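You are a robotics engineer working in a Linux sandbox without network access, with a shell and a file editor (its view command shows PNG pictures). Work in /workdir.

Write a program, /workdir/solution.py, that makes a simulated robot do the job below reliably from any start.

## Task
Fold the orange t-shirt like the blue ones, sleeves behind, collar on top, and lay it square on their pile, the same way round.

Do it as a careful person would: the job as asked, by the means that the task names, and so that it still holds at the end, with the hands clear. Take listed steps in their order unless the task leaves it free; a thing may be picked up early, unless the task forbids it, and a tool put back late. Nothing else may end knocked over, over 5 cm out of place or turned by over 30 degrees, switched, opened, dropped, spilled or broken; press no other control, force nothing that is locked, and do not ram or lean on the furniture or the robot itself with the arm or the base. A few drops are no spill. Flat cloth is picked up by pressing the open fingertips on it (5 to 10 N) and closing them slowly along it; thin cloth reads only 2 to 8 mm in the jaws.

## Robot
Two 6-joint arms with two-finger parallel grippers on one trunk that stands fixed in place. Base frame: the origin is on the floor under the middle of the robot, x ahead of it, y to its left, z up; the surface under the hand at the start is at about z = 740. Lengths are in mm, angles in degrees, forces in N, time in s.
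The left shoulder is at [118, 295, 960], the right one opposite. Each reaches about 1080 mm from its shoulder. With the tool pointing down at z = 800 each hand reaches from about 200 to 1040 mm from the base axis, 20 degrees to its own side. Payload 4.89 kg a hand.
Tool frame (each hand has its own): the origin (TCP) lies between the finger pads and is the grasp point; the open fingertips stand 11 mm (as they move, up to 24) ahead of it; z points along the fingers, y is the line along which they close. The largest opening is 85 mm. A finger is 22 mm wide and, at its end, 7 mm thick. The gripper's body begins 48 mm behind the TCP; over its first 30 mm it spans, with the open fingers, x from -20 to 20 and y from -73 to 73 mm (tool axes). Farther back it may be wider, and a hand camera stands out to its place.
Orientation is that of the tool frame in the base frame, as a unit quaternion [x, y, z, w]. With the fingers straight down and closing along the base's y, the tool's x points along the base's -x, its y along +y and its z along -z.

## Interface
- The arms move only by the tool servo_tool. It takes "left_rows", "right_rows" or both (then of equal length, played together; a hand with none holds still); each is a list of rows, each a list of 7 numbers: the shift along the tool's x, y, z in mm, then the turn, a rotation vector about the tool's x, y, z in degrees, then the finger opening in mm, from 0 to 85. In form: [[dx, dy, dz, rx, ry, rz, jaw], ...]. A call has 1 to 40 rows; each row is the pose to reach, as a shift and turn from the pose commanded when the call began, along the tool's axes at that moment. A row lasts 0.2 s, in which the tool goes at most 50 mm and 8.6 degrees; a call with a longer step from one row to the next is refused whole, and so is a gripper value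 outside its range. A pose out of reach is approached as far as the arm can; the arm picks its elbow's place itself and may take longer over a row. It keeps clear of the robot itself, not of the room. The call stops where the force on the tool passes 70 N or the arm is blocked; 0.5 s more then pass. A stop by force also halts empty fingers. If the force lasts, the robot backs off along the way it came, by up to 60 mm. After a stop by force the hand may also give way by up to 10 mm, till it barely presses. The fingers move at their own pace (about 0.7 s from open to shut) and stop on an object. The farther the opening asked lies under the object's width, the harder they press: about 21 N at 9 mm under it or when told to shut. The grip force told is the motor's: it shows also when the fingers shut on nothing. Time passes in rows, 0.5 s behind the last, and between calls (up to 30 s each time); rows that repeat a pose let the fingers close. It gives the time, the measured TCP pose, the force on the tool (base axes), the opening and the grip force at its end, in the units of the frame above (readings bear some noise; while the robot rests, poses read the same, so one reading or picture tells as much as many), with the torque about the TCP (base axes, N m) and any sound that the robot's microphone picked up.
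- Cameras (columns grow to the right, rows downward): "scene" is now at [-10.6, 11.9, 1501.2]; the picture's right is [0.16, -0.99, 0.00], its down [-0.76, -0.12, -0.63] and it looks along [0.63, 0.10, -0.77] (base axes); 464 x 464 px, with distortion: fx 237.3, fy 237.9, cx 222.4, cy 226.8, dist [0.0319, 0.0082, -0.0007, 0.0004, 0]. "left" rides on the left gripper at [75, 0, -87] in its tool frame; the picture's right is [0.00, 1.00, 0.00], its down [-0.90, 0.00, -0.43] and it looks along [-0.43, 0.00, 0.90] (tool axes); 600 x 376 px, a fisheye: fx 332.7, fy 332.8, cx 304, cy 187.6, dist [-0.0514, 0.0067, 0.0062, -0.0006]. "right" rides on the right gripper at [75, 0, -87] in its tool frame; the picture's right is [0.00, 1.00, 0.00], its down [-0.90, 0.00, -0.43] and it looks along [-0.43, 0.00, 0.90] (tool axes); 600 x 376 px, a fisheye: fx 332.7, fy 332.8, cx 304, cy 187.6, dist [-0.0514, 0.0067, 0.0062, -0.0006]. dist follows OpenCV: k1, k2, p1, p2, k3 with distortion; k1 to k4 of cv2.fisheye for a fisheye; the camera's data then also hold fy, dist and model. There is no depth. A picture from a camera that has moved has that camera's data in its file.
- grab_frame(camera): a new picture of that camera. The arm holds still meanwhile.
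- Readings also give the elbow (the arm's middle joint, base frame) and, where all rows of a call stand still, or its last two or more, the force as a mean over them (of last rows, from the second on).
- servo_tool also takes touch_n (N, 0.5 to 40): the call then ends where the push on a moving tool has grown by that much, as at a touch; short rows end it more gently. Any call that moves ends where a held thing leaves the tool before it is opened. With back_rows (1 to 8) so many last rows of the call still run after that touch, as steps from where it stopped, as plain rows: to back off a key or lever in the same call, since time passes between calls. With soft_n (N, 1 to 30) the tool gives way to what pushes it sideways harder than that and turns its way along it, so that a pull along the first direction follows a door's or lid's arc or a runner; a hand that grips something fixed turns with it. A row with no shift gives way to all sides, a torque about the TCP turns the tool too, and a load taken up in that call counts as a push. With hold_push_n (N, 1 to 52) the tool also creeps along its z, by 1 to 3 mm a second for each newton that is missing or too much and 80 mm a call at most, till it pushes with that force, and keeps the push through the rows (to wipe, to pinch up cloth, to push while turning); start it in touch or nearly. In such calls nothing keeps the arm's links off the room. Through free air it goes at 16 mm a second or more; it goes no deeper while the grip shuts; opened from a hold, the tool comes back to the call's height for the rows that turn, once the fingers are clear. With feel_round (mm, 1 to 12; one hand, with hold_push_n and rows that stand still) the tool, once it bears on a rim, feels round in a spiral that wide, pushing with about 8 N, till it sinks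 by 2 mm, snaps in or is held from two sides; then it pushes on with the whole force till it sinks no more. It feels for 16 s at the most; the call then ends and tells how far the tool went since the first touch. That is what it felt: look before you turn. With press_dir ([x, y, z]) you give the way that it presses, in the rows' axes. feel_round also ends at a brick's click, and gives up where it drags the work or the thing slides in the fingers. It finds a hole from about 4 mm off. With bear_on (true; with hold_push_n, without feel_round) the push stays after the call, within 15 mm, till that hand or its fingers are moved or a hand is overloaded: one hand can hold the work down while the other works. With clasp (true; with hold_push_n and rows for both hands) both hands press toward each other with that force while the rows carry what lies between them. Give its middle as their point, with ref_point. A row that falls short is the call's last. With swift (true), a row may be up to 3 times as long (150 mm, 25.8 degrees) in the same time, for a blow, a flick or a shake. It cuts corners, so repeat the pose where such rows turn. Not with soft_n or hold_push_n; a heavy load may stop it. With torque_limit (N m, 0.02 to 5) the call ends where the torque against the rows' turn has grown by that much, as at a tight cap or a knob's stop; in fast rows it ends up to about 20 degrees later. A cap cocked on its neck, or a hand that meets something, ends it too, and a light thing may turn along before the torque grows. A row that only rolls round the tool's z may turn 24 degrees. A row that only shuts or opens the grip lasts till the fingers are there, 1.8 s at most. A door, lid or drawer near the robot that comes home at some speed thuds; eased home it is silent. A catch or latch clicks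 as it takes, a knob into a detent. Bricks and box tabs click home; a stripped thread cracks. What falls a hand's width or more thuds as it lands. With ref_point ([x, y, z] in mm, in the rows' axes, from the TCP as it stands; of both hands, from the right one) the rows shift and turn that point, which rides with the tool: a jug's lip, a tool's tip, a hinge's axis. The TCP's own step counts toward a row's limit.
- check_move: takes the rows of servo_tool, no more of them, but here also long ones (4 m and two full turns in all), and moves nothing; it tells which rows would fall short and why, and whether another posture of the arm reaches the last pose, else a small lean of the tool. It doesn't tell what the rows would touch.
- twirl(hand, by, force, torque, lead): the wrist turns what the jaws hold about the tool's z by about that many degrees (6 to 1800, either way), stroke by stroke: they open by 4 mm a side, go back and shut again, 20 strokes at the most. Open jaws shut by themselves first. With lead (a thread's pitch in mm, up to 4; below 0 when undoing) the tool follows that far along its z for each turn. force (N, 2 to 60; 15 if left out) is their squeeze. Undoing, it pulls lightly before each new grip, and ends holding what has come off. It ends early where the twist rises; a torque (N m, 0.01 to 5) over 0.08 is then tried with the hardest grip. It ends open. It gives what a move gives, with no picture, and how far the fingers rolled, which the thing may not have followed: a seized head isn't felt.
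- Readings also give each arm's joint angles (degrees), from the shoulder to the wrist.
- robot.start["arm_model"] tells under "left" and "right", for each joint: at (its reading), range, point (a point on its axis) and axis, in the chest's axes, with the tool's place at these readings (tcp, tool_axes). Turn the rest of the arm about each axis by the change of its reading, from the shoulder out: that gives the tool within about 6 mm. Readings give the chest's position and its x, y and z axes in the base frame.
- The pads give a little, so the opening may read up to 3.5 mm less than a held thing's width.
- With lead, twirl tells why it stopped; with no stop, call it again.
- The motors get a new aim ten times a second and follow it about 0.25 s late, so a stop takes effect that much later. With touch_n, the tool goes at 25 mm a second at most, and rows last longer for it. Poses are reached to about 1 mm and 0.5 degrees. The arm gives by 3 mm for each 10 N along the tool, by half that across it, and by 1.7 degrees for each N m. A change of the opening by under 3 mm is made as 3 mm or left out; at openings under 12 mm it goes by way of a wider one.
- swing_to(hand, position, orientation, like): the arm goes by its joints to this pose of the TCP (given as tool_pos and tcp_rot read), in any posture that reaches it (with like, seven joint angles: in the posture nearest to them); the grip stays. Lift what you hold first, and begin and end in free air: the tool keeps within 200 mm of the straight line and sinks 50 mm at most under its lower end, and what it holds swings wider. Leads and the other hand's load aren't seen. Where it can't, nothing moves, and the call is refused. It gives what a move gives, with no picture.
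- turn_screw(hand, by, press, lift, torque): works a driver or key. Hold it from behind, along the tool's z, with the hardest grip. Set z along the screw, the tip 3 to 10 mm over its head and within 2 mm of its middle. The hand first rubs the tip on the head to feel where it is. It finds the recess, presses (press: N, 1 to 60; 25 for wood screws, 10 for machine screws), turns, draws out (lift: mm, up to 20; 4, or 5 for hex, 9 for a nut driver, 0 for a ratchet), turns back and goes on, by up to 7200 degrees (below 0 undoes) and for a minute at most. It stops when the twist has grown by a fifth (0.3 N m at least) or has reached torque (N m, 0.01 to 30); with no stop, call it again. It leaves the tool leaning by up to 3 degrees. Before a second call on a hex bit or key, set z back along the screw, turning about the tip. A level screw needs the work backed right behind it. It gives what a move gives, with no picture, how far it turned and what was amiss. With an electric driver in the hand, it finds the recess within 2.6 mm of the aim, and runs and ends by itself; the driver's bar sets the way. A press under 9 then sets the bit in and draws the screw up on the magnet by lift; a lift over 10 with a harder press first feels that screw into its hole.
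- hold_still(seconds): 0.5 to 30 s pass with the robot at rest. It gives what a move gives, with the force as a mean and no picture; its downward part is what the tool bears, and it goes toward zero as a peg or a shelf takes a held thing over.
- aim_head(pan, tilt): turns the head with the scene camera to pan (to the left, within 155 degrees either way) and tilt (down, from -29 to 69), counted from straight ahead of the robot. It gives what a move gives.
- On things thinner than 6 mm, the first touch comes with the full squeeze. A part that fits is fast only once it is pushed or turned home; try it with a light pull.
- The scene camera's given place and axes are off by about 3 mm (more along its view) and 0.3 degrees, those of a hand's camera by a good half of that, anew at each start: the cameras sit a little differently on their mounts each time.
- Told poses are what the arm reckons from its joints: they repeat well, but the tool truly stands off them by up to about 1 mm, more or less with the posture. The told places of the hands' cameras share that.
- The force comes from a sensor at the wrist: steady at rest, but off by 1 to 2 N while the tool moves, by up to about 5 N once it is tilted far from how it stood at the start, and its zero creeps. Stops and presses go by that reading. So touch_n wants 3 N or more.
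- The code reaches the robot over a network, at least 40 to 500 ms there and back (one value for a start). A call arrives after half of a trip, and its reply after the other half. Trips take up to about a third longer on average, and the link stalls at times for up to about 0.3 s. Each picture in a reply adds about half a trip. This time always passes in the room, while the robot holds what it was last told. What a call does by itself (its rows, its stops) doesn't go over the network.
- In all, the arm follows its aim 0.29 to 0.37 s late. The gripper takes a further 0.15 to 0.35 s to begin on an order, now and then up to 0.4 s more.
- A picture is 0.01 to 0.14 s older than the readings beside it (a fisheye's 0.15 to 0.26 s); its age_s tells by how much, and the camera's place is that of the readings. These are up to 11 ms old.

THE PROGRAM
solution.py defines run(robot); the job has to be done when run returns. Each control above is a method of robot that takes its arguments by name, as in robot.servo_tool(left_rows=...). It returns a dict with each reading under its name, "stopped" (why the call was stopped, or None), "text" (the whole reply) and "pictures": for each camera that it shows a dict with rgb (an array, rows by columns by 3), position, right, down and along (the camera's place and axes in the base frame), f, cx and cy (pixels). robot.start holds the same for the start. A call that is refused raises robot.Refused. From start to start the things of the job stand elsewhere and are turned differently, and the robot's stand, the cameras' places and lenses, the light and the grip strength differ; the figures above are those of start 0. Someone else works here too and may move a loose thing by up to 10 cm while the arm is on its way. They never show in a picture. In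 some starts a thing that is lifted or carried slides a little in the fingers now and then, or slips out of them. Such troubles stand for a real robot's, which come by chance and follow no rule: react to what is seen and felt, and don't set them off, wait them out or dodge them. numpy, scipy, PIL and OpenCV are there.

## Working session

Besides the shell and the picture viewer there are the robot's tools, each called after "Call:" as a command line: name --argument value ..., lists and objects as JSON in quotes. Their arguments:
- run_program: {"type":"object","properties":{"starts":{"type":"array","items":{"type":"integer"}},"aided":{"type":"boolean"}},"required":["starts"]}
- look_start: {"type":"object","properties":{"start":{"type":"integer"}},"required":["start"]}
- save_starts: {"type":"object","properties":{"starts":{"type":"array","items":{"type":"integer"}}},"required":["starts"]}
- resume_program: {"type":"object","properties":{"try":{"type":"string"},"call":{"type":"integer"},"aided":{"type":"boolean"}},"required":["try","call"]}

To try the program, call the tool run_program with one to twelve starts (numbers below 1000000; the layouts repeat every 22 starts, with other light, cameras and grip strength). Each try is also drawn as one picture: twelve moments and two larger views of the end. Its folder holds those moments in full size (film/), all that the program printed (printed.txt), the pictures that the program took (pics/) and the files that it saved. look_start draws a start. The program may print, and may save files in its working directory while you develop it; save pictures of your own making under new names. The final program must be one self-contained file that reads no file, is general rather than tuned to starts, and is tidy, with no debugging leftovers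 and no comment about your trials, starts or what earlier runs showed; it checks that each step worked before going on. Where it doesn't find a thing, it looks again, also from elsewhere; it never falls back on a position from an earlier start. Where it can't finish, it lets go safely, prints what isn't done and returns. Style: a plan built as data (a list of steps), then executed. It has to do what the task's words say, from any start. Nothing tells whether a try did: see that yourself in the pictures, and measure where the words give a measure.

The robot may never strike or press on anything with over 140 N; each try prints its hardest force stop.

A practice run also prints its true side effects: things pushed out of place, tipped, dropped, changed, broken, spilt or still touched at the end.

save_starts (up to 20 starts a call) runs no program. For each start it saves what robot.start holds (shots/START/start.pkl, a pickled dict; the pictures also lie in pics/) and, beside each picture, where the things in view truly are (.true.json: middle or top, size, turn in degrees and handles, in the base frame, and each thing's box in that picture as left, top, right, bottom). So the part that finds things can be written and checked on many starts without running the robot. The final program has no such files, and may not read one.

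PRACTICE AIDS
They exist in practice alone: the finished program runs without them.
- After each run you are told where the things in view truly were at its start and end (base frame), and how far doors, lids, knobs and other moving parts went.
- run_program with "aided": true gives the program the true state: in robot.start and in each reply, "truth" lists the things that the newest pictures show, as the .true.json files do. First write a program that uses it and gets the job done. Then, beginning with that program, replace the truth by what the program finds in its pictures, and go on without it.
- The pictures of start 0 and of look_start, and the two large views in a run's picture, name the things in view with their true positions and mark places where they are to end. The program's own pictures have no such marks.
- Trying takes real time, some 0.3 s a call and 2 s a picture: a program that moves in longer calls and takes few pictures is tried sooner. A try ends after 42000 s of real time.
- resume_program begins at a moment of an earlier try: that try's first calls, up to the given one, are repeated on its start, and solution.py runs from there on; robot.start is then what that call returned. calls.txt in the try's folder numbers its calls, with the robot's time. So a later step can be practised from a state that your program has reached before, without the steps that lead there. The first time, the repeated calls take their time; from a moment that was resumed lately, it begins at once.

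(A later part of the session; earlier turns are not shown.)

```bash
cd /workdir && cat dev/e_work.py dev/f_jobs.py
```

```text
# ---------------------------------------------------------------- handling cloth

Sight = namedtuple("Sight", "mask border views z")


def paths_of(plan, purpose):
    if plan[1] is None:
        raise Spoilt(f"the hands cannot reach to {purpose}")
    return plan[1]


def part(paths, first, last=None):
    return {h: path[first:last] for h, path in paths.items()}


class Worker(Mover):
    """Looks at the cloth, pinches it up and lets it go."""

    def __init__(self, robot):
        super().__init__(robot)
        self.holding = set()
        self.sight = self.whereabouts = self.shirt = self.bed = None
        self.openings = 0

    def view(self, camera, z):
        return View(self.robot.grab_frame(camera=camera)["pictures"][camera], z, self.balls())

    def viewpoints(self, hand, target):
        usual = heading(self.table.ahead) / 2 - 30 * self.arm[hand].side
        for turn, (back, height, lean) in product(np.arange(-75, 76, 15), ((250, 500, 11), (170, 500, 5), (340, 450, 20))):
            way = direction(usual + turn)
            yield 0.3 * abs(turn) + abs(back - 250) / 8, [pose(target - back * way, TABLE_Z + height, usual + turn, lean * way, 85)]

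    def viewpoints_above(self, hand, target):
        for turn in np.arange(-150, 151, 15):
            yaw = heading(self.arm[hand].outward(target)) + turn
            p = pose(target + 39 * direction(yaw), TABLE_Z + 370, yaw, -17 * direction(yaw), 85)
            yield 0.05 * abs(turn) + np.linalg.norm(self.leaning(hand, p) - p), [p]

    def views_of(self, target, z, above=None):
        """Views from the free hands; that of the hand named `above` is from straight above, and comes first."""
        free = sorted((h for h in HANDS if h not in self.holding), key=lambda h: h != above)
        paths = self.choose({h: list((self.viewpoints_above if h == above else self.viewpoints)(h, target)) for h in free})[1]
        self.travel({h: paths[h][0] if paths else HOME[h] for h in free})
        return [self.view(h, z) for h in free]

    def look(self, z=TABLE_Z + 4, above=None):
        """Looks at the shirt, and once more from a better place if it is not where it was left."""
        for _ in range(3):
            views = self.views_of(self.whereabouts, z, above)
            cloth = np.any([v.orange for v in views], 0) & np.all([v.orange | ~v.seen for v in views], 0)
            patches = blobs(solid(cloth & (self.table.depth(MAP_PLACES) > -10), 4), 5000)
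            if not patches:
                self.whereabouts = MAP_PLACES[self.search()[1]].mean(0)
                continue
            self.sight = Sight(patches[0], outline(patches[0]), views, z)
            aimed, self.whereabouts = self.whereabouts, MAP_PLACES[patches[0]].mean(0)
            if np.linalg.norm(aimed - self.whereabouts) < 160 or self.holding:
                return self.sight
        raise Setback("the orange shirt is not to be seen from close by")

    def search(self):
        """Looks round with the head: its view, and in it the orange shirt and the pile."""
        self.travel(HOME)
        for pan in (0, 25, -25):
            self.robot.aim_head(pan=pan, tilt=50)
            view = self.view("scene", TABLE_Z)
            shirt, pile = garment(view, view.orange), garment(view, view.blue)
            if shirt is not None and (pile is not None or self.pile):
                return view, shirt, pile
        raise Setback("the orange shirt or the blue pile is not to be seen")

    def measure_pile(self, near):
        for _ in range(3):
            views = self.views_of(near, self.pile_top - 10, "right")
            mask = garment(views[0], views[0].blue)
            if mask is None:
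                mask = self.search()[2]
            if mask is None:
                break
            aimed, near = near, MAP_PLACES[mask].mean(0)
            if np.linalg.norm(near - aimed) > 40:
                continue
            places = MAP_PLACES[~grown(~mask, 16) & views[1].seen]
            if self.pile is None and len(places) > 2000:
                self.pile_top = height_of(places, [v.picture for v in views], TABLE_Z + np.arange(10.0, 150.0))
            view = View(views[0].picture, self.pile_top - 10)
            pile = folded_frame(view, garment(view, view.blue))
            if pile:
                self.pile = pile
                return
        raise Setback("the top of the blue pile is not to be made out")

    def check_unmoved(self, hand):
        """From just above a pinch: the cloth must still lie as it did at the last look."""
        view = self.view(hand, self.sight.z)
        near = view.seen & (np.linalg.norm(MAP_PLACES - self.at[hand][:2], axis=2) < 60)
        gone = self.sight.mask & ~grown(solid(view.orange, 10), 10)
        come = view.orange & ~grown(self.sight.mask, 20)
        note("unmoved", np.sum(gone & near) * 4, np.sum(come & near) * 4)
        if np.sum((gone | come) & near) * CELL**2 > 600:
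            raise Setback("the shirt has been moved")

    def pinch(self, paths, push=6.0):
        """Presses the open fingertips on the cloth at the start of each path and closes them."""
        poses = {h: path[1] for h, path in paths.items() if h not in self.holding}
        self.travel({h: paths[h][0] for h in poses})
        for h in poses:
            self.check_unmoved(h)
        self.sight, zero = None, {h: self.force(h)[2] for h in poses}
        for harder in (0.0, 3.0):
            self.go({h: [raised(p, 24), raised(p, 8), p] for h, p in poses.items()})
            pressed = {h: raised(p, np.clip((self.force(h)[2] - zero[h] - push - harder) / 2.1, -3, 10)) for h, p in poses.items()}
            self.go({h: [p, changed(p, jaw=0)] for h, p in pressed.items()})
            self.holding |= {h for h in poses if self.has_cloth(h)}
            poses = {h: p for h, p in poses.items() if h not in self.holding}
            if not poses:
                return
            self.go({h: [raised(self.at[h], 24), raised(p, 24)] for h, p in poses.items()})
        raise Setback("the fingers caught no cloth")

    def has_cloth(self, hand):
        return self.width(hand) > 0.8

    def bring(self, paths, pace=45.0):
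        """Moves hands that hold the cloth."""
        try:
            self.go(paths, pace)
        except Setback as setback:
            raise Spoilt(str(setback)) from None
        if not all(map(self.has_cloth, self.holding)):
            raise Spoilt("the cloth slipped out of the fingers")

    def plan_onward(self, tracks):
        return paths_of(self.plan_pinches({h: (None, track) for h, track in tracks.items()}), "carry the shirt")

    def let_go(self, paths):
        """Plays the last three poses of the paths: open, draw back, rise."""
        self.go(part(paths, -3, -2))
        self.holding -= set(paths)
        self.go(part(paths, -2), [20, 45])

    def free_hands(self):
        """After a setback: lays down what is still held, opens the hands and lifts them clear."""
        self.sight, self.holding = None, set(filter(self.has_cloth, self.holding))
        for h in sorted(HANDS, key=lambda h: h in self.holding):
            if h in self.holding and self.at[h][2] > self.pile_top + 60:
                shift = self.open_place(300, 330) - np.mean([self.at[k][:2] for k in self.holding], 0)
                for share in (1.0, 0.6, 0.0):
                    paths = self.plan_pinches({k: (None, [pose(self.at[k][:2] + share * shift, z) for z in (self.at[k][2], self.pile_top + 50)])
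                                               for k in self.holding})[1]
                    if paths and not self.follow(part(paths, 2)):
                        break
            if self.at[h][2] < TABLE_Z + 200 or self.at[h][6] == 0:
                self.follow({h: [changed(self.at[h], jaw=max(self.at[h][6], 40))]})
                for path in (leaving(self.at[h], self.at[h][6]), [raised(self.at[h], 100)]):
                    if self.margin({h: self.leaning(h, path)}) >= 0:
                        self.follow({h: self.leaning(h, path)})
                        break
            self.holding.discard(h)
            if self.holding:
                with suppress(Setback):
                    self.travel({h: ASIDE[h]})

    def open_place(self, from_edge, from_pile, least=0.0):
        """A place on the free part of the table: so far from its near edge and left of the pile, and `least` ahead of the robot."""
        place = self.table.place((from_edge - self.table.size[0] / 2, self.table.local(self.pile.corners())[:, 1].max() + from_pile))
        return place + max(0.0, least - place @ self.table.ahead) * self.table.ahead


# ---------------------------------------------------------------- pinches and tracks
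# A job is a pinch and the track of poses along which the pinched cloth is then taken.

def edge_pinch(point, inward, bite=24.0, jaw=34.0, tilt=0.0, play=20.0):
    """A pinch across an edge, with the inner finger `bite` mm in from it."""
    return Pinch(point + (bite - jaw / 2) * inward, inward, jaw, tilt, play)


def corners_of(sight, radius, bonus=0.0):
    """The corners of the cloth as (place, way inward), the sharpest first."""
    fullness = value_at(cv2.filter2D(sight.mask.astype(np.float32), -1, disc(radius) / disc(radius).sum()), sight.border) - bonus
    places, found = MAP_PLACES[sight.mask], []
    for point in sight.border[np.argsort(fullness)]:
        if len(found) < 6 and all(np.linalg.norm(point - other) > 50 for other, _ in found):
            found.append((point, unit(places[np.linalg.norm(places - point, axis=1) < 45].mean(0) - point)))
    return found


def lay_track(end, way, depth, drag, turn, surface=TABLE_Z, lean=0.0, jaw=34.0, clear=50.0):
    """Lays down cloth that hangs `depth` deep: it touches with its lower end and is drawn out along `way`."""
    def at(hanging, behind, opening=0.0):
        return pose(end - (min(hanging, depth) + behind) * way, surface + 10 + hanging, turn, -lean * way * (1 - 0.8 * min(hanging / depth, 1)), opening)

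    return [at(depth + clear, drag), at(depth, drag), at(depth / 2, 0.5 * drag), at(30, 0.15 * drag), at(0, 0, jaw)]


def fold_track(pinch, on_line, way, land, arch, lean=35.0):
    """Takes an edge over a fold line, in an arch that is too low to lift the rest."""
    to_line = (on_line - pinch.place) @ way
    flap = to_line - pinch.jaw / 2
    shift = (to_line + np.sqrt(max(flap**2 - land**2, 0)) + 3) * way
    track = [pose(pinch.place + shift * (1 - np.cos(np.pi * s)) / 2, TABLE_Z + land * s**0.5 + max(arch * flap, 22) * np.sin(np.pi * s), 0, -lean * s * way)
             for s in np.linspace(0, 1, 9)[1:]]
    return track[:-1] + [changed(track[-1], jaw=21)]


def paired(pinches, tracks, after):
    return list(zip(pinches, bridged(tracks, after)))


def shoulder_jobs(shirt, border, bed, face_up):
    """Takes the shirt by its shoulders and lays it face down in the frame `bed`."""
    pinches, tracks, flip = [], [], -1 if face_up else 1
    turn = wrap(heading(bed.ahead) - heading(flip * shirt.ahead))
    for side in (1, -1):
        hold = top_edge(side * V["at"])
        pinch = edge_pinch(nearest(border, shirt.place(hold)), unit(-shirt.ahead - 0.45 * side * shirt.left))
        end = bed.place((hold + (-18, V["wide"] * side)) * (1, flip))
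        pinches.append(pinch)
        tracks.append([pose(pinch.place, TABLE_Z + 60)] + lay_track(end, bed.ahead, hold[0] - HEM[0] - 5, LAY_DRAG, turn - side * V["skew"]))
    return paired(pinches, tracks, 0)


def side_jobs(shirt, border, side, half_width):
    """Folds one side in, by the corner of the hem and the tip of the sleeve."""
    outward = side * shirt.left
    corner = shirt.local(outermost(border, outward - shirt.ahead))
    pinches = [edge_pinch(crossing(shirt, border, 0, corner[0] + 13, side), -outward, 18.0, 30.0),
               edge_pinch(outermost(border, outward + 0.3 * shirt.ahead), -outward, 24.0, 30.0)]
    return [(pinch, fold_track(pinch, shirt.place((0, side * half_width)), -outward, 14.0, 0.8)) for pinch in pinches]


def half_jobs(shirt, border):
    """Folds the hem up to the collar."""
    sign = 1 if V["half"] == "hem" else -1
    top = np.mean([shirt.local(crossing(shirt, border, 1, side * COLLAR[1], 1))[0] for side in (1, -1)])
    hem = np.mean([shirt.local(crossing(shirt, border, 1, side * COLLAR[1], -1))[0] for side in (1, -1)])
    pinches = [edge_pinch(crossing(shirt, border, 1, side * 84, -sign), sign * shirt.ahead, 24.0, 36.0) for side in (1, -1)]
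    return [(pinch, fold_track(pinch, shirt.place(((top + hem) / 2 + sign * V["over"], 0)), sign * shirt.ahead, 24.0, V["arch"], 25.0)) for pinch in pinches]


def pile_jobs(packet, border, pile, pile_top):
    """Takes the packet by its fold, which turns it over, and lays it on the pile from the collar's end."""
    pinches, tracks, flip = [], [], -1 if V["half"] == "hem" else 1
    turn, depth = wrap(heading(pile.ahead) - heading(flip * packet.ahead)), packet.size[0] - 20
    for side in (1, -1):
        pinch = edge_pinch(crossing(packet, border, 1, side * V["span"], -1), packet.ahead, V["bite"], V["bite"] + 14, V["tilt"], 10.0)
        end = pile.place((20 - packet.size[0] / 2, flip * side * (V["span"] + 1)))
        pinches.append(pinch)
        tracks.append([pose(pinch.place + 10 * packet.ahead, TABLE_Z + 50), pose(pinch.place + 0.45 * depth * packet.ahead, TABLE_Z + 0.9 * depth),
                       pose(pinch.place + 0.7 * depth * packet.ahead, pile_top + depth + 30)]
                      + lay_track(end, -pile.ahead, depth, V["drag"], turn, pile_top, V["lean"], 34.0, 30.0))
    return paired(pinches, tracks, 2)
```

```bash
cd /workdir && cat dev/g_plan.py dev/dbg.py dev/mk.py dev/dry.sh dev/dryall.sh
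```

```text
# ---------------------------------------------------------------- the steps

LAY_DRAG = 50.0
TIME_LIMIT = 330.0


def survey(work):
    view, shirt, pile = work.search()
    work.table = find_table(view, shirt | pile)
    work.whereabouts, work.pile_top = MAP_PLACES[shirt].mean(0), TABLE_Z + 40
    work.measure_pile(MAP_PLACES[pile].mean(0))


def free_shoulders(sight):
    """The shirt's frame if its collar and both shoulders lie open, else None."""
    misfit, shirt, side = find_shoulder(sight.border)
    stray = np.sum(sight.mask & ~grown(filled(shirt.place(WHOLE_SHIRT)), 40)) / sight.mask.sum()
    far_seam = shirt.place(SEAM * (1, -side))
    off = np.linalg.norm(nearest(sight.border, far_seam) - far_seam)
    note("shoulder", round(misfit, 1), round(stray, 3), round(off), side)
    return shirt if misfit < 6.5 and stray < 0.08 and off < 40 else None


def draw_out(work):
    """Lifts the shirt by a corner and draws it over the table, so that the opposite corner trails behind."""
    along = work.table.left
    corners = corners_of(work.sight, 40)
    corners = corners[work.openings // 2 % 3:] + corners
    track = [pose(work.open_place(170, s, 480), TABLE_Z + z) for s, z in ((130, 400), (60, 630), (100, 560), (380, 300), (700, 80))]
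    for hand, (point, inward) in product(HANDS, corners):
        pinch = Pinch(point + 15 * inward, left_of(inward), 40.0)
        onward = track if hand == "left" else track[:3] + [pose(work.open_place(170, 330, 480), TABLE_Z + 120, jaw=50)]
        paths = work.plan_pinches({hand: (pinch, [pose(pinch.place, TABLE_Z + 70)] + onward)})[1]
        if paths:
            break
    work.pinch(paths_of((0, paths), "a corner of the shirt"))
    work.openings += 1
    work.bring(part(paths, 2, 5), [35, 70, 70])
    work.whereabouts = work.open_place(170, 300, 480)
    if hand == "right":
        work.bring(part(paths, 5, -3))
        work.let_go(paths)
        raise Setback("the shirt had to be fetched from out of the left hand's reach")
    work.bring(part(paths, 5))
    return heading(inward)


def spread_corners(work, facing):
    """Takes the trailing corner too, stretches the shirt between the hands and lays it down."""
    sight, along, ahead = work.look(), work.table.left, work.table.ahead
    start, end = work.open_place(10, 310, 380), work.open_place(380, 310, 750)
    facing = {"left": facing}

    def tracks(gap, stations):
        return {h: [pose(place + side * gap / 2 * along, TABLE_Z + z, wrap(heading(-side * along) - 25 * side - facing[h]), jaw=jaw)
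                    for place, z, jaw in stations] for h, side in zip(HANDS, (1, -1))}

    hang, lay = [(start, 390, 0)], [(start, 345, 0), (end - 45 * ahead, 40, 0), (end, 12, 40)]
    away = np.linalg.norm(sight.border - work.at["left"][:2], axis=1)
    for point, inward in corners_of(sight, 24, np.minimum(away / 1500, away / 100 - (away.max() - 60) * (1 / 100 - 1 / 1500)))[:3]:
        pinch, facing["right"] = Pinch(point + 11 * inward, left_of(inward), 32.0, play=35.0), heading(inward)
        gap = np.linalg.norm(pinch.place - work.at["left"][:2])
        whole = tracks(gap, hang + lay)
        paths = work.plan_pinches({"left": (None, [pose(work.at["left"][:2], TABLE_Z + 120)] + whole["left"]),
                                   "right": (pinch, [pose(pinch.place + 10 * along, TABLE_Z + 50)] + whole["right"])})[1]
        if paths:
            break
    snap(sight.views[0], "tail", [point], [sight.border], sight.mask)
    work.pinch(paths_of((0, paths), "the trailing corner"))
    work.bring(part(paths, 2, 4), [30, 65])
    for _ in range(10):
        facing = {h: facing[h] + work.at[h][3] - paths[h][1][3] for h in HANDS}
        pull = (work.force("right") - work.force("left"))[:2] @ along / 2
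        if pull > 1.5:
            break
        gap += 35 if pull < 0.7 else 20
        paths = work.plan_onward(tracks(gap, hang))
        work.bring(part(paths, 2))
    note("gap", round(gap), round(pull, 1))
    paths = work.plan_onward(tracks(gap - min(4 * pull, 30), lay))
    work.bring(part(paths, 2, -3), [45, 55, 30])
    work.let_go(paths)
    work.whereabouts = end - 150 * ahead


def open_out(work):
    """Works on the crumpled shirt till its collar and shoulders lie open."""
    if free_shoulders(work.sight or work.look()):
        return
    spread_corners(work, draw_out(work))
    if not free_shoulders(work.look()):
        raise Setback("the collar has not come to lie open")


def strain(work, pairs):
    """A rough measure of how hard it is for the hands to be at these pairs of places."""
    def one(hand, places):
        away = np.linalg.norm(places - work.arm[hand].base[:2], axis=1)
        return (np.maximum(away - 780, 0) / 140) ** 3 + (np.maximum(400 - away, 0) / 120) ** 3

    return np.minimum(*(one(a, pairs[:, 0]) + one(b, pairs[:, 1]) for a, b in (HANDS, HANDS[::-1]))).sum()


def beds_for(work):
    """Frames in which the flat shirt fits on the table beside the pile, the handiest first."""
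    w, hem = work.pile.size[1] / 2, HEM[0]
    pairs = [(p, p * MIRROR) for p in np.array([SEAM, (hem - LAY_DRAG + 60, SEAM[1]), (0, 84), (hem, 84), (hem / 2, 84)])]
    pairs += [(SLEEVE_TIP * m, HEM * m) for m in (1, MIRROR)]
    body = resample(np.vstack([WHOLE_SHIRT[:9], HEM - (LAY_DRAG, 0), HEM * MIRROR - (LAY_DRAG, 0), WHOLE_SHIRT[9:]]), 20.0)
    found = []
    for from_edge, from_pile, angle in product(range(240, 520, 20), range(200, 620, 20), range(0, 360, 10)):
        ahead = direction(heading(work.table.ahead) + angle)
        bed = Frame(work.open_place(from_edge, from_pile) - hem / 2 * ahead, ahead)
        places = bed.place(body)
        if work.table.depth(places).min() > 12 and work.pile.depth(places).max() < -15:
            found.append((strain(work, bed.place(pairs)) + 0.3 * (1 - ahead @ work.table.left), bed))
    found.sort(key=lambda f: f[0])
    beds = []
    for _, bed in found:
        if all(np.linalg.norm(bed.origin - b.origin) > 70 or bed.ahead @ b.ahead < 0.97 for b in beds):
            beds.append(bed)
    return beds[:10]


def folding_cost(work, bed):
    """What the folds and the way to the pile would cost with the shirt laid in that frame."""
    w = work.pile.size[1] / 2
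    packet = bed.between((HEM[0] / 2, -w), (0, w)) if V["half"] == "hem" else Frame(bed.place((HEM[0] * 0.75, 0)), -bed.ahead, (239, 2 * w))
    total = 0.0
    for jobs in (half_jobs(bed, bed.place(pattern(w, w))), pile_jobs(packet, resample(packet.corners()[[0, 1, 2, 3, 0]], 2.0), work.pile, work.pile_top),
                 side_jobs(bed, bed.place(pattern()), 1, w), side_jobs(bed, bed.place(pattern()), -1, w)):
        total += work.plan_pair(jobs)[0]
        if total == np.inf:
            break
    return total


def face_up(sight, shirt):
    chest = shirt.between((-250, -90), (-120, 90)).depth(MAP_PLACES) > 0
    return max(np.sum(ink(view, sight.mask) & chest) for view in sight.views) * CELL**2 > 600


def locate(work, shape, z=TABLE_Z + 5):
    """Fits the expected shape to the shirt as it lies; gives its border."""
    border = (work.sight or work.look(z)).border
    work.shirt = fit_pattern(border, shape, work.shirt.ahead)
    snap(work.sight.views[0], "fit", [], [work.shirt.place(shape)], work.sight.mask)
    return border


def check_shape(work, shape, slack, what):
    border = locate(work, shape)
    misses = cKDTree(border).query(work.shirt.place(resample(shape, 8.0)))[0]
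    note("misses", np.percentile(misses, (50, 60, 75, 90, 100)).round())
    if np.percentile(misses, 60) > slack:
        raise Spoilt(f"the shirt is not {what}")


def lay_flat(work):
    sight = work.sight or work.look()
    shirt = free_shoulders(sight)
    if not shirt:
        raise Spoilt("the shoulders do not lie open")
    best, turned = (np.inf, None, None), face_up(sight, shirt)
    for rank, bed in enumerate(beds_for(work)):
        if best[0] < 55 + 12 * rank:
            break
        cost, paths = work.plan_pair(shoulder_jobs(shirt, sight.border, bed, turned))
        if cost < best[0]:
            best = min(best, (cost + folding_cost(work, bed), paths, bed), key=lambda b: b[0])
        note("bed", bed.origin.round(), round(heading(bed.ahead)), round(cost, 1), round(best[0], 1), turned)
    paths, bed = paths_of(best, "lay the shirt flat"), best[2]
    work.pinch(paths)
    work.bring(part(paths, 2, 6), [30, 60, 60, 60])
    work.bring(part(paths, 6, -3), [45, 55, 55, 30])
    work.let_go(paths)
    work.shirt, work.whereabouts = bed, bed.place((HEM[0] / 2, 0))
    check_shape(work, pattern(), 16, "lying flat")
    if face_up(work.sight, work.shirt):
        raise Setback("the shirt lies face up")


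def fold(work, jobs, purpose):
    plan = work.plan_pair(jobs)
    note("cost", round(plan[0], 1), plan[1] and [(h[0], p[1, 3:6].round(), p[-4, 3:6].round()) for h, p in plan[1].items()])
    paths = paths_of(plan, purpose)
    work.pinch(paths)
    work.bring(part(paths, 2, -3), 40.0)
    work.robot.grab_frame(camera="left"); work.robot.grab_frame(camera="right")
    work.let_go(paths)


def fold_side(work, side):
    w = work.pile.size[1] / 2
    before, after = (pattern(), pattern(w)) if side == 1 else (pattern(w), pattern(w, w))
    border = locate(work, before)
    fold(work, side_jobs(work.shirt, border, side, w), "fold the side in")
    check_shape(work, after, 14, "folded straight along its side")


def packet_of(work):
    border = (work.sight or work.look(TABLE_Z + 9)).border
    box = fit_rectangle(border)
    ahead = max((box.ahead, box.left, -box.ahead, -box.left), key=lambda way: way @ work.shirt.ahead * (1 if V["half"] == "hem" else -1))
    return extent(Frame(box.origin, ahead), border), border


def fold_in_half(work):
    w = work.pile.size[1] / 2
    border = locate(work, pattern(w, w))
    fold(work, half_jobs(work.shirt, border), "fold the shirt in half")
    work.whereabouts = work.shirt.place((HEM[0] * (0.25 if V["half"] == "hem" else 0.75), 0))
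    work.measure_pile(work.pile.origin)
    packet = packet_of(work)[0]
    note("packet", packet.size.round(), "pile", work.pile.origin.round(), round(heading(work.pile.ahead), 1), work.pile.size.round(), work.pile_top)
    snap(work.sight.views[0], "half", [], [packet.corners()], work.sight.mask)


def lay_on_pile(work):
    plan = work.plan_pair(pile_jobs(*packet_of(work), work.pile, work.pile_top))
    note("cost", round(plan[0], 1), plan[1] and [(h[0], p[1, 3:6].round(), p[-4, 3:6].round()) for h, p in plan[1].items()])
    paths = paths_of(plan, "lay the shirt on the pile")
    work.pinch(paths, 7.0)
    work.bring(part(paths, 2, 8), [25, 60, 60, 70, 70, 60])
    for c in ("left", "right", "scene"): work.robot.grab_frame(camera=c)
    work.bring(part(paths, 8, -3), [30, 40, 40, 20])
    work.robot.grab_frame(camera="left"); work.robot.grab_frame(camera="right")
    work.let_go(paths)
    work.whereabouts = work.pile.origin
    sight = work.look(work.pile_top + 10, "right")
    snap(sight.views[0], "end", [], [work.pile.corners()], sight.mask)


Step = namedtuple("Step", "name action")

PLAN = [
    Step("find the table, the pile and the shirt", survey),
    Step("open the shirt out", open_out),
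    Step("lay it flat, face down", lay_flat),
    Step("fold one side and its sleeve in", partial(fold_side, side=1)),
    Step("fold the other side and its sleeve in", partial(fold_side, side=-1)),
    Step("fold it in half", fold_in_half),
    Step("lay it on the pile, collar on top", lay_on_pile),
]
AFRESH = 1


def run(robot):
    global V
    V = VARIANTS.get(round(robot.start["pictures"]["scene"]["f"], 1), next(iter(VARIANTS.values()))); note(V); robot = Spy(robot)
    work, step, setbacks = Worker(robot), 0, 0
    while step < len(PLAN):
        try:
            PLAN[step].action(work)
            step += 1
        except (Setback, robot.Refused) as setback:
            print(f"Could not {PLAN[step].name}: {setback}."); note("SETBACK", setback)
            work.free_hands()
            setbacks += 1
            if isinstance(setback, Spoilt):
                step = min(step, AFRESH)
            if setbacks > 2 or work.reading["t"] > 110:
                print("Not done:", "; ".join(s.name for s in PLAN[step:]))
                return
import time as _time, pickle as _pickle
_T0 = _time.time(); _N = [0]; _CALLS = [0]; TRUTH = {}
class Spy:
    """Development wrapper: logs calls and keeps the pictures."""
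    def __init__(s, robot):
        s._r = robot; s.start = dict(robot.start); s.Refused = robot.Refused
        s.start.setdefault("arm_model", {"left": {"point": [[60, 420, 0]]}, "right": {"point": [[60, -420, 0]]}})
        s._truth(robot.start, False)
    def _truth(s, r, show=True):
        for t in (r.get("truth") or [])[::-1]:
            TRUTH["shirt" if "orange" in t["name"] else "pile"] = t
            if show and "orange" in t["name"]:
                print("     truth", np.array(t.get("own_corners", [])).astype(int).tolist(), t.get("neck"), t.get("lies_open"), t.get("top_z"), file=open("log.txt", "a"))
    def __getattr__(s, name):
        f = getattr(s._r, name)
        def g(**kw):
            r = f(**kw); _CALLS[0] += 1
            if name == "grab_frame":
                _pickle.dump((r["pictures"][kw["camera"]], r.get("truth")), open(f"f{_CALLS[0]:03d}.pkl", "wb"))
                print(f"#{_CALLS[0]} pic {kw['camera']}", file=open("log.txt", "a")); s._truth(r)
            elif "left_tool_pos" in r:
                n = max([len(v) for k, v in kw.items() if k.endswith("_rows") and k != "back_rows"] + [0])
                print(f"#{_CALLS[0]} {_time.time()-_T0:.0f}s t={r['t']:.1f} n={n}", *[f"{h[0]}{np.round(r[h+'_tool_pos']).astype(int).tolist()} F{r[h+'_wrist_force']} w{r[h+'_width']}".replace(", ", ",") for h in HANDS if h + "_rows" in kw], (r["stopped"] or "")[:110], *[x[:140] for x in r["text"].split("\n") if "reach" in x or "sound" in x], file=open("log.txt", "a"))
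            return r
        return g
def note(*a):
    print("  ", *a, file=open("log.txt", "a"))
def snap(view, name, pts=(), lines=(), mask=None):
    im = np.clip(view.rgb, 0, 255).astype(np.uint8).copy()
    m = view.orange if mask is None else mask
    for l in lines: cv2.polylines(im, [np.round(to_cell(np.array(l))).astype(np.int32)], False, (0, 200, 0), 1)
    for p in pts: cv2.circle(im, tuple(int(round(c)) for c in to_cell(p)), 3, (0, 0, 255), -1)
    if m.any():
        ys, xs = np.nonzero(m); c = ((xs.min() + xs.max()) / 2, (ys.min() + ys.max()) / 2)
        im = cv2.getRectSubPix(im, (420, 420), (round(c[0]) + 0.5, round(c[1]) + 0.5))
    cv2.putText(im, f"{_CALLS[0]} {name}", (4, 14), 0, 0.5, (0, 0, 160), 1)
    _N[0] += 1
    cv2.imwrite(f"s{_N[0]:03d}_{name}.png", im[:, :, ::-1])

def why_not(W, jobs):
    for h, (pinch, track) in jobs.items():
        c, p = W.plan_pinches({h: (pinch, track)})
        starts = [(0.0, W.at[h])] if pinch is None else list(W.ways_to_pinch(h, pinch))
        rooms = [W.room_for(h, W.leaning(h, np.vstack([q, path])))[0] for _, q in starts for _, path in W.ways_along(h, q, track, None)]
        note(h, "best room", max(rooms, key=min).round(), "track", np.array(track)[:, :4].round().tolist(), "at", W.at[h].round())
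_plan = Mover.plan_pinches
def _planned(W, jobs):
    r = _plan(W, jobs)
    if r[1] is None and len(jobs) == 2 and WHY: why_not(W, jobs)
    return r
Mover.plan_pinches = _planned
import os as _os
WHY = bool(_os.environ.get("WHY"))
_go = Mover.go
def _gone(W, paths, *a, **k):
    if W.margin(paths) < 0:
        rows = W.rows_through(paths, 40.0); n = len(next(iter(rows.values())))
        l, r = (W.room_for(h, np.vstack([W.at[h], rows.get(h, [W.at[h]] * n)])) for h in HANDS)
        note("NOROOM", l[0].round(), r[0].round(), least_gaps(l[1:], r[1:]).round())
    return _go(W, paths, *a, **k)
Mover.go = _gone
np.set_printoptions(linewidth=300, suppress=True)
_choose = Mover.choose
def _chosen(W, options):
    r = _choose(W, options)
    if r[1] is None and len(options) == 2 and WHY:
        K = {}
        for h in HANDS:
            P = W.leaning(h, np.array([p for _, p in options[h]])); room, c, rad = W.room_for(h, P.reshape(-1, 7))
            ok = room.reshape(len(P), -1).min(1) > 2; K[h] = (P[ok], c.reshape(len(P), -1, len(rad), 3)[ok], rad)
            note(h, ok.sum(), "of", len(P), sorted({tuple(p[1, 3:6].round().astype(int).tolist()) for p in P[ok]})[:30])
        g = [(least_gaps((a, K["left"][2]), (b, K["right"][2])), p, q) for p, a in zip(*K["left"][:2]) for q, b in zip(*K["right"][:2])]
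        if g: g = max(g, key=lambda x: x[0].min()); note("gaps", g[0].round(), g[1][1].round(), g[2][1].round())
    return r
Mover.choose = _chosen
import sys,pickle
# mk.py eN 'dict of start -> params'
V={round(pickle.load(open(f'/workdir/shots/{s}/start.pkl','rb'))['pictures']['scene']['f'],1):v for s,v in eval(sys.argv[2]).items()}
src=''.join(open(f'/workdir/dev/{n}.py').read() for n in ('a_base','b_see','c_shirt','d_move','e_work','f_jobs','dbg'))+f'VARIANTS={V}\n'+open(f'/workdir/dev/{sys.argv[1]}.py').read()
open('/workdir/solution.py','w').write(src)
mkdir -p /tmp/w && cd /tmp/w && rm -f /tmp/w/* && PYTHONPATH=$PYTHONPATH:/workdir:/workdir/dev python3 -B -c "
import solution, fake
solution.run(fake.Fake(${1:-0}))" && grep -v truth log.txt
for s in "$@"; do echo -n "== $s: "; bash /workdir/dev/dry.sh $s 2>&1 | grep -E "Error|SETBACK|cost|^#" | awk '/cost/{printf "%.0f ", $2} /Error|SETBACK/{printf "%s ", $0} /t=/{l=$1" "$2" "$3} END{print l}'; done
```

```bash
cd /workdir && python3 dev/mk.py g_plan "$(cat dev/v7.txt)" && nproc && time bash dev/dryall.sh 0 22 38 19 7 29 12 21 11 1 15 16; cat dev/fake.py
```

```text
2
== 0: 12 36 16 28 #97 17s t=105.3
== 22: 12 35 16 28 #97 17s t=105.3
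== 38: 3 4 11 33 #97 17s t=106.9
== 19: 4 4 23 42 #97 20s t=103.7
== 7: 3 4 18 42 #97 19s t=105.5
== 29: 3 4 16 46 #97 18s t=102.7
== 12: 3 4 9 16 #97 18s t=106.5
== 21: 4 9 19 11 #97 17s t=103.1
== 11: 7 4 33 42 #97 24s t=105.7
== 1: 3 4 12 36 #97 20s t=107.1
== 15: 3 4 21 33 #97 20s t=106.5
== 16: 3 4 19 35 #97 20s t=103.9
"""Kinematic stand-in for the robot with a scripted flat cloth: catches crashes and infeasible plans before a real try."""
import pickle, json, numpy as np, cv2
from scipy.spatial.transform import Rotation as R
import solution as S
def rays(p):
    h, w = p['rgb'].shape[:2]; g = np.stack(np.meshgrid(np.arange(w), np.arange(h)), -1).astype('f8').reshape(-1, 1, 2)
    K = np.array([[p['f'], 0, p['cx']], [0, p['fy'], p['cy']], [0, 0, 1.]])
    u = cv2.fisheye.undistortPoints(g, K, np.array(p['dist'])) if p.get('model') == 'fisheye' else cv2.undistortPoints(g, K, np.array(p['dist']))
    return np.dstack([u.reshape(h, w, 2), np.ones((h, w))])
def fill(polys):
    m = np.zeros(S.MAP_SHAPE, 'u1')
    for p in polys: cv2.fillPoly(m, [S.to_cell(p).round().astype('i4')], 1)
    return m > 0
def rigid(a, b, pts, flip=False):
    a, b, z = (np.array(x) @ [1, 1j] for x in (a, b, pts))
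    if flip: a, z = a.conj(), z.conj()
    t = (b[1] - b[0]) / (a[1] - a[0]); z = (z - a.mean()) * t / abs(t) + b.mean(); return np.c_[z.real, z.imag]
def fold(mask, on, d):
    P = S.MAP_PLACES; s = (P - on) @ d
    return (mask | (S.value_at(mask, P - 2 * s[..., None] * d) > .5)) & (s > 0)
class Fake:
    class Refused(Exception): pass
    def __init__(s, n):
        s.start = pickle.load(open(f'/workdir/shots/{n}/start.pkl', 'rb'))
        tr = s.start['truth'] = json.load(open(f'/workdir/shots/{n}/pics/000_scene.true.json'))['things']
        s.r = dict(s.start); s.rays = {k: rays(p) for k, p in s.start['pictures'].items()}; s.pan = 0
        s.table = S.Frame(*pickle.load(open('/workdir/dev/tables.pkl', 'rb'))[n % 22], (750, 1450))
        s.pile = S.Frame(tr[1]['centre'][:2], S.direction(tr[1]['yaw'] + 90), (232, 206))
        c = np.array(tr[0]['centre'][:2]); k = np.array(tr[0]['own_corners'][3][:2]); a = S.heading(k - c)
        s.mask = fill([[c + 130 * S.direction(a)] + [c + 95 * S.direction(a + t) for t in range(20, 341, 20)]])
        s.held = {}; s.stage = 0; s.way = {}; s.poly = None; s.z = 744
    def tip(s, h): return (s.r[h + '_tool_pos'] + R.from_quat(s.r[h + '_tcp_rot']).apply([0, 0, 24]))[:2]
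    def released(s):
        a, b = [s.held[h] for h in s.held], [s.tip(h) for h in s.held]; way = s.way[next(iter(s.held))]
        if len(a) == 1:
            if s.stage > 1: s.mask = fold(s.mask, (a[0] + b[0]) / 2, S.unit(b[0] - a[0]))
            return
        s.stage += 1
        if s.stage == 1:
            k = [S.CUFF * S.MIRROR + (10, 0), S.HEM + (20, -20)]
            s.poly = min((rigid(k, b, S.WHOLE_SHIRT, f) for f in (0, 1)), key=lambda p: p[0] @ way)
            n = S.left_of(S.unit(b[0] - b[1])); s.mask = fold(fill([s.poly]), b[0], -n * np.sign(n @ way))
        elif s.stage == 2:
            s.poly = min((rigid(a, b, s.poly, f) for f in (0, 1)), key=lambda p: S.resample(p, 5).mean(0) @ way); s.mask = fill([s.poly])
        elif s.pile.depth(np.mean(b, 0)) > -80:
            s.mask = fill([min((rigid(a, b, S.outline(s.mask), f) for f in (0, 1)), key=lambda p: p.mean(0) @ way)]); s.z = 792
        elif np.linalg.norm(np.mean(b, 0) - np.mean(a, 0)) > 50:
            s.mask = fold(s.mask, np.mean(a + b, 0), S.unit(np.mean(b, 0) - np.mean(a, 0)))
    def servo_tool(s, swift=False, **kw):
        s.r = r = dict(s.r); opened = []
        for h in ('left', 'right'):
            if h + '_rows' in kw:
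                a = np.array([[0] * 7] + kw[h + '_rows']); k = 3 if swift else 1
                t = R.from_rotvec(a[:, 3:6], degrees=True)
                assert len(a) <= 41 and np.linalg.norm(np.diff(a[:, :3], axis=0), axis=1).max() <= 50 * k and np.degrees((t[:-1].inv() * t[1:]).magnitude().max()) <= 8.6 * k
                q = R.from_quat(r[h + '_tcp_rot']); w = q.apply(a[-1, :3] - a[max(0, len(a) - 5), :3])[:2]
                if np.linalg.norm(w) > 10: s.way[h] = S.unit(w)
                r[h + '_tool_pos'] = list(r[h + '_tool_pos'] + q.apply(a[-1, :3])); r[h + '_tcp_rot'] = list((q * t[-1]).as_quat()); r[h + '_width'] = max(a[-1, 6], 3)
                r[h + '_wrist_force'] = [0, 0, 6] if (r[h + '_tool_pos'] + (q * t[-1]).apply([0, 0, 24]))[2] < 765 and a[-1, 6] > 0 else [0, -2 if h == 'left' else 2, 0]
                if a[-1, 6] == 0 and h not in s.held: s.held[h] = s.tip(h)
                if a[-1, 6] > 0 and h in s.held: opened.append(h)
        if opened:
            s.held = dict(sorted(s.held.items())); s.released(); s.held = {h: s.tip(h) for h in s.held if h not in opened}
        if len(s.held) == 1 and s.stage == 0:
            h = next(iter(s.held)); s.mask = fill([S.Frame(s.tip(h), s.way[h]).place([(0, 0), (-250, 80), (-430, 30), (-350, -70)])])
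        r['t'] += 0.2 * len(a) + 0.5
        return r
    def grab_frame(s, camera):
        p = dict(s.start['pictures'][camera])
        if camera != 'scene':
            q = R.from_quat(s.r[camera + '_tcp_rot'])
            p.update(position=s.r[camera + '_tool_pos'] + q.apply([75, 0, -87]), right=q.apply([0, 1, 0]), down=q.apply([-.9026, 0, -.4305]), along=q.apply([-.4305, 0, .9026]))
        else:
            q = R.from_euler('yz', [50, s.pan], degrees=True); p.update(right=q.apply([0, -1, 0]), down=q.apply([0, 0, -1]), along=q.apply([1, 0, 0]))
        d = s.rays[camera] @ np.array([p['right'], p['down'], p['along']]); im = np.full(d.shape, 70, 'u1'); pos = np.array(p['position'])
        at = lambda z: pos[:2] + d[..., :2] * ((z - pos[2]) / np.minimum(d[..., 2:], -1e-3))
        im[s.table.depth(at(740)) > 0] = 190
        for z in (745, 760, 775): im[s.pile.depth(at(z)) > 0] = (35, 65, 140)
        im[s.pile.between((-90, -50), (-30, 50)).depth(at(781)) > 0] = 200
        im[(s.pile.between((-80, -40), (-40, 40)).depth(at(781)) > 0)] = (35, 65, 140)
        im[S.value_at(s.mask, at(s.z)) > .5] = (200, 80, 20)
        if s.z > 780: im[s.pile.between((-90, -50), (-70, 50)).depth(at(800)) > 0] = 200
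        p['rgb'] = cv2.GaussianBlur(im, (0, 0), 0.8)
        return dict(s.r, pictures={camera: p})
    def aim_head(s, pan, tilt): s.pan = pan; return s.r
    def hold_still(s, **kw): return s.r
real	3m57.355s
user	3m58.339s
sys	0m6.290s
```

Call:
run_program --starts '[0,22,38,19,7,29,12,21,11,1,15,16]' --aided true

```text
start 0: the program ran to its end; ended at 17 s after 15 calls; force stops 0; side effects: none; picture: runs/010_start0/film.png
truly, at the start (base frame, mm): orange t-shirt middle [573.0, 126.0, 770.0], its own corners (two of the hem, then the upper outer ends) [[492.0, 127.0, 742.0], [569.0, 96.0, 745.0], [582.0, 40.0, 741.0], [497.0, 199.0, 741.0]], the middle of its top edge [675.0, 127.0, 749.0], 18% lying open; folded blue t-shirt middle [569.0, -215.0, 771.0], turned -65.0 degrees; folded blue t-shirt middle [577.0, -207.0, 750.0], turned -68.0 degrees
truly, at the end (base frame, mm): orange t-shirt middle [573.0, 126.0, 770.0], its own corners (two of the hem, then the upper outer ends) [[492.0, 127.0, 742.0], [569.0, 96.0, 745.0], [582.0, 40.0, 741.0], [497.0, 199.0, 741.0]], the middle of its top edge [675.0, 127.0, 749.0], 18% lying open
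Could not open the shirt out: the hands cannot reach to a corner of the shirt.
Could not open the shirt out: the hands cannot reach to a corner of the shirt.
Could not open the shirt out: the hands cannot reach to a corner of the shirt.
Not done: open the shirt out; lay it flat, face down; fold one side and its sleeve in; fold the other side and its sleeve in; fold it in half; lay it on the pile, collar on top

start 22: the program ran to its end; ended at 13 s after 15 calls; force stops 0; side effects: none; picture: runs/010_start22/film.png
truly, at the start (base frame, mm): orange t-shirt middle [573.0, 126.0, 770.0], its own corners (two of the hem, then the upper outer ends) [[492.0, 127.0, 742.0], [569.0, 95.0, 745.0], [582.0, 40.0, 741.0], [497.0, 199.0, 741.0]], the middle of its top edge [675.0, 126.0, 749.0], 18% lying open; folded blue t-shirt middle [569.0, -215.0, 771.0], turned -65.0 degrees; folded blue t-shirt middle [576.0, -207.0, 750.0], turned -68.0 degrees
truly, at the end (base frame, mm): orange t-shirt middle [573.0, 126.0, 770.0], its own corners (two of the hem, then the upper outer ends) [[492.0, 127.0, 742.0], [569.0, 95.0, 745.0], [582.0, 40.0, 741.0], [497.0, 199.0, 741.0]], the middle of its top edge [675.0, 126.0, 749.0], 18% lying open
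Could not open the shirt out: the hands cannot reach to a corner of the shirt.
Could not open the shirt out: the hands cannot reach to a corner of the shirt.
Could not open the shirt out: the hands cannot reach to a corner of the shirt.
Not done: open the shirt out; lay it flat, face down; fold one side and its sleeve in; fold the other side and its sleeve in; fold it in half; lay it on the pile, collar on top

start 38: the program ran to its end; ended at 99 s after 52 calls; force stops 0; side effects: none; picture: runs/010_start38/film.png
truly, at the start (base frame, mm): orange t-shirt middle [614.0, 14.0, 770.0], its own corners (two of the hem, then the upper outer ends) [[535.0, 27.0, 742.0], [606.0, -15.0, 745.0], [611.0, -72.0, 741.0], [551.0, 98.0, 741.0]], the middle of its top edge [715.0, -1.0, 749.0], 18% lying open; folded blue t-shirt middle [615.0, -304.0, 771.0], turned -77.0 degrees; folded blue t-shirt middle [625.0, -291.0, 750.0], turned -79.0 degrees
truly, at the end (base frame, mm): orange t-shirt middle [523.0, 22.0, 760.0], its own corners (two of the hem, then the upper outer ends) [[465.0, -49.0, 772.0], [486.0, 240.0, 745.0], [503.0, 27.0, 749.0], [485.0, -27.0, 745.0]], the middle of its top edge [553.0, -124.0, 742.0], 27% lying open
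Could not open the shirt out: the shirt had to be fetched from out of the left hand's reach.
Could not open the shirt out: the collar has not come to lie open.
Could not open the shirt out: the shirt had to be fetched from out of the left hand's reach.
Not done: open the shirt out; lay it flat, face down; fold one side and its sleeve in; fold the other side and its sleeve in; fold it in half; lay it on the pile, collar on top

start 19: the program ran to its end; ended at 125 s after 68 calls; force stops 0; side effects: none; picture: runs/010_start19/film.png
truly, at the start (base frame, mm): orange t-shirt middle [634.0, -26.0, 770.0], its own corners (two of the hem, then the upper outer ends) [[562.0, 8.0, 742.0], [618.0, -52.0, 745.0], [607.0, -108.0, 741.0], [596.0, 71.0, 741.0]], the middle of its top edge [727.0, -68.0, 749.0], 18% lying open; folded blue t-shirt middle [630.0, -305.0, 771.0], turned -62.0 degrees; folded blue t-shirt middle [637.0, -296.0, 750.0], turned -65.0 degrees
truly, at the end (base frame, mm): orange t-shirt middle [676.0, 197.0, 754.0], its own corners (two of the hem, then the upper outer ends) [[670.0, 249.0, 743.0], [781.0, -47.0, 747.0], [449.0, 150.0, 747.0], [656.0, 304.0, 753.0]], the middle of its top edge [695.0, 276.0, 792.0], 42% lying open
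Could not open the shirt out: the collar has not come to lie open.
Could not open the shirt out: the shirt had to be fetched from out of the left hand's reach.
Could not open the shirt out: the collar has not come to lie open.
Not done: open the shirt out; lay it flat, face down; fold one side and its sleeve in; fold the other side and its sleeve in; fold it in half; lay it on the pile, collar on top

start 7: the program ran to its end; ended at 160 s after 100 calls; force stops 0; side effects: none; picture: runs/010_start7/film.png
truly, at the start (base frame, mm): orange t-shirt middle [529.0, 73.0, 770.0], its own corners (two of the hem, then the upper outer ends) [[449.0, 63.0, 742.0], [529.0, 42.0, 745.0], [549.0, -11.0, 741.0], [445.0, 136.0, 741.0]], the middle of its top edge [630.0, 87.0, 749.0], 18% lying open; folded blue t-shirt middle [483.0, -269.0, 771.0], turned -96.0 degrees; folded blue t-shirt middle [492.0, -272.0, 750.0], turned -99.0 degrees
truly, at the end (base frame, mm): orange t-shirt middle [485.0, -273.0, 795.0], its own corners (two of the hem, then the upper outer ends) [[612.0, -194.0, 785.0], [561.0, -356.0, 789.0], [514.0, -395.0, 799.0], [519.0, -292.0, 796.0]], the middle of its top edge [605.0, -273.0, 780.0], 30% lying open; folded blue t-shirt middle [481.0, -264.0, 771.0], turned -93.0 degrees; folded blue t-shirt middle [490.0, -265.0, 750.0], turned -96.0 degrees

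start 29: the program ran to its end; ended at 84 s after 48 calls; force stops 0; side effects: none; picture: runs/010_start29/film.png
truly, at the start (base frame, mm): orange t-shirt middle [529.0, 73.0, 770.0], its own corners (two of the hem, then the upper outer ends) [[449.0, 63.0, 742.0], [529.0, 42.0, 745.0], [549.0, -11.0, 741.0], [445.0, 136.0, 741.0]], the middle of its top edge [630.0, 87.0, 749.0], 18% lying open; folded blue t-shirt middle [483.0, -269.0, 771.0], turned -96.0 degrees; folded blue t-shirt middle [492.0, -272.0, 750.0], turned -99.0 degrees
truly, at the end (base frame, mm): orange t-shirt middle [462.0, 419.0, 765.0], its own corners (two of the hem, then the upper outer ends) [[385.0, 288.0, 754.0], [433.0, 277.0, 752.0], [436.0, 319.0, 751.0], [553.0, 310.0, 748.0]], the middle of its top edge [477.0, 454.0, 772.0], 23% lying open; folded blue t-shirt middle [483.0, -269.0, 771.0], turned -96.0 degrees
Could not open the shirt out: the hands cannot reach to the trailing corner.
Could not open the shirt out: the shirt had to be fetched from out of the left hand's reach.
Could not open the shirt out: the hands cannot reach to the trailing corner.
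Not done: open the shirt out; lay it flat, face down; fold one side and its sleeve in; fold the other side and its sleeve in; fold it in half; lay it on the pile, collar on top

start 12: the program ran to its end; ended at 167 s after 101 calls; force stops 0; side effects: none; picture: runs/010_start12/film.png
truly, at the start (base frame, mm): orange t-shirt middle [476.0, -96.0, 770.0], its own corners (two of the hem, then the upper outer ends) [[406.0, -55.0, 742.0], [457.0, -121.0, 745.0], [440.0, -175.0, 741.0], [447.0, 5.0, 741.0]], the middle of its top edge [564.0, -147.0, 749.0], 18% lying open; folded blue t-shirt middle [597.0, -414.0, 771.0], turned -98.0 degrees; folded blue t-shirt middle [607.0, -418.0, 750.0], turned -101.0 degrees
truly, at the end (base frame, mm): orange t-shirt middle [589.0, -421.0, 793.0], its own corners (two of the hem, then the upper outer ends) [[711.0, -361.0, 793.0], [697.0, -522.0, 786.0], [613.0, -408.0, 804.0], [605.0, -426.0, 788.0]], the middle of its top edge [705.0, -446.0, 783.0], 29% lying open; folded blue t-shirt middle [596.0, -413.0, 771.0], turned -98.0 degrees; folded blue t-shirt middle [606.0, -417.0, 750.0], turned -100.0 degrees

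start 21: the program ran to its end; ended at 101 s after 51 calls; force stops 0; side effects: none; picture: runs/010_start21/film.png
truly, at the start (base frame, mm): orange t-shirt middle [606.0, -41.0, 770.0], its own corners (two of the hem, then the upper outer ends) [[535.0, -4.0, 742.0], [589.0, -67.0, 745.0], [576.0, -122.0, 741.0], [572.0, 58.0, 741.0]], the middle of its top edge [698.0, -87.0, 749.0], 18% lying open; folded blue t-shirt middle [617.0, -291.0, 771.0], turned -104.0 degrees; folded blue t-shirt middle [627.0, -293.0, 750.0], turned -107.0 degrees
truly, at the end (base frame, mm): orange t-shirt middle [544.0, 72.0, 769.0], its own corners (two of the hem, then the upper outer ends) [[526.0, 18.0, 741.0], [519.0, 46.0, 741.0], [567.0, 156.0, 741.0], [636.0, 90.0, 742.0]], the middle of its top edge [492.0, 34.0, 747.0], 17% lying open
Could not open the shirt out: the collar has not come to lie open.
Could not open the shirt out: the shirt had to be fetched from out of the left hand's reach.
Could not open the shirt out: a move stopped short: stopped in row 10 (left hand): the held thing left the tool; the commanded pose is now the measured one.
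Not done: open the shirt out; lay it flat, face down; fold one side and its sleeve in; fold the other side and its sleeve in; fold it in half; lay it on the pile, collar on top

start 11: the program ran to its end; ended at 183 s after 101 calls; force stops 0; side effects: none; picture: runs/010_start11/film.png
truly, at the start (base frame, mm): orange t-shirt middle [466.0, 145.0, 770.0], its own corners (two of the hem, then the upper outer ends) [[387.0, 155.0, 742.0], [459.0, 115.0, 745.0], [465.0, 58.0, 741.0], [400.0, 226.0, 741.0]], the middle of its top edge [568.0, 133.0, 749.0], 17% lying open; folded blue t-shirt middle [471.0, -278.0, 771.0], turned -101.0 degrees; folded blue t-shirt middle [481.0, -281.0, 750.0], turned -104.0 degrees
truly, at the end (base frame, mm): orange t-shirt middle [474.0, -276.0, 787.0], its own corners (two of the hem, then the upper outer ends) [[606.0, -206.0, 774.0], [573.0, -407.0, 753.0], [517.0, -281.0, 797.0], [489.0, -279.0, 788.0]], the middle of its top edge [587.0, -290.0, 787.0], 31% lying open; folded blue t-shirt middle [465.0, -256.0, 771.0], turned -90.0 degrees; folded blue t-shirt middle [474.0, -256.0, 750.0], turned -94.0 degrees

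start 1: the program ran to its end; ended at 115 s after 67 calls; force stops 0; side effects: none; picture: runs/010_start1/film.png
truly, at the start (base frame, mm): orange t-shirt middle [494.0, -121.0, 770.0], its own corners (two of the hem, then the upper outer ends) [[416.0, -103.0, 742.0], [484.0, -150.0, 745.0], [485.0, -207.0, 741.0], [436.0, -34.0, 741.0]], the middle of its top edge [594.0, -143.0, 749.0], 18% lying open; folded blue t-shirt middle [487.0, -505.0, 771.0], turned -94.0 degrees; folded blue t-shirt middle [496.0, -506.0, 750.0], turned -97.0 degrees
truly, at the end (base frame, mm): orange t-shirt middle [686.0, -42.0, 758.0], its own corners (two of the hem, then the upper outer ends) [[492.0, -47.0, 743.0], [728.0, -4.0, 741.0], [734.0, 90.0, 741.0], [760.0, -289.0, 742.0]], the middle of its top edge [680.0, -22.0, 741.0], 33% lying open
Could not open the shirt out: the collar has not come to lie open.
Could not open the shirt out: the shirt had to be fetched from out of the left hand's reach.
Could not open the shirt out: the collar has not come to lie open.
Not done: open the shirt out; lay it flat, face down; fold one side and its sleeve in; fold the other side and its sleeve in; fold it in half; lay it on the pile, collar on top

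start 15: the program ran to its end; ended at 167 s after 101 calls; force stops 0; side effects: none; picture: runs/010_start15/film.png
truly, at the start (base frame, mm): orange t-shirt middle [556.0, -95.0, 770.0], its own corners (two of the hem, then the upper outer ends) [[476.0, -83.0, 742.0], [548.0, -125.0, 745.0], [553.0, -181.0, 741.0], [490.0, -13.0, 741.0]], the middle of its top edge [657.0, -108.0, 749.0], 18% lying open; folded blue t-shirt middle [654.0, -383.0, 771.0], turned -68.0 degrees; folded blue t-shirt middle [662.0, -373.0, 750.0], turned -71.0 degrees
truly, at the end (base frame, mm): orange t-shirt middle [660.0, -398.0, 795.0], its own corners (two of the hem, then the upper outer ends) [[698.0, -255.0, 780.0], [763.0, -451.0, 785.0], [710.0, -473.0, 802.0], [701.0, -387.0, 792.0]], the middle of its top edge [773.0, -365.0, 781.0], 30% lying open; folded blue t-shirt middle [652.0, -385.0, 771.0], turned -69.0 degrees; folded blue t-shirt middle [661.0, -374.0, 750.0], turned -72.0 degrees

start 16: the program ran to its end; ended at 176 s after 104 calls; force stops 0; side effects: none; picture: runs/010_start16/film.png
truly, at the start (base frame, mm): orange t-shirt middle [614.0, 14.0, 770.0], its own corners (two of the hem, then the upper outer ends) [[535.0, 27.0, 742.0], [606.0, -16.0, 745.0], [611.0, -72.0, 741.0], [551.0, 97.0, 741.0]], the middle of its top edge [715.0, -1.0, 749.0], 18% lying open; folded blue t-shirt middle [615.0, -305.0, 771.0], turned -77.0 degrees; folded blue t-shirt middle [625.0, -292.0, 750.0], turned -79.0 degrees
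truly, at the end (base frame, mm): orange t-shirt middle [620.0, -312.0, 789.0], its own corners (two of the hem, then the upper outer ends) [[706.0, -242.0, 791.0], [726.0, -343.0, 790.0], [640.0, -366.0, 789.0], [685.0, -268.0, 791.0]], the middle of its top edge [741.0, -284.0, 771.0], 33% lying open; folded blue t-shirt middle [604.0, -303.0, 771.0], turned -74.0 degrees; folded blue t-shirt middle [615.0, -290.0, 750.0], turned -77.0 degrees
```

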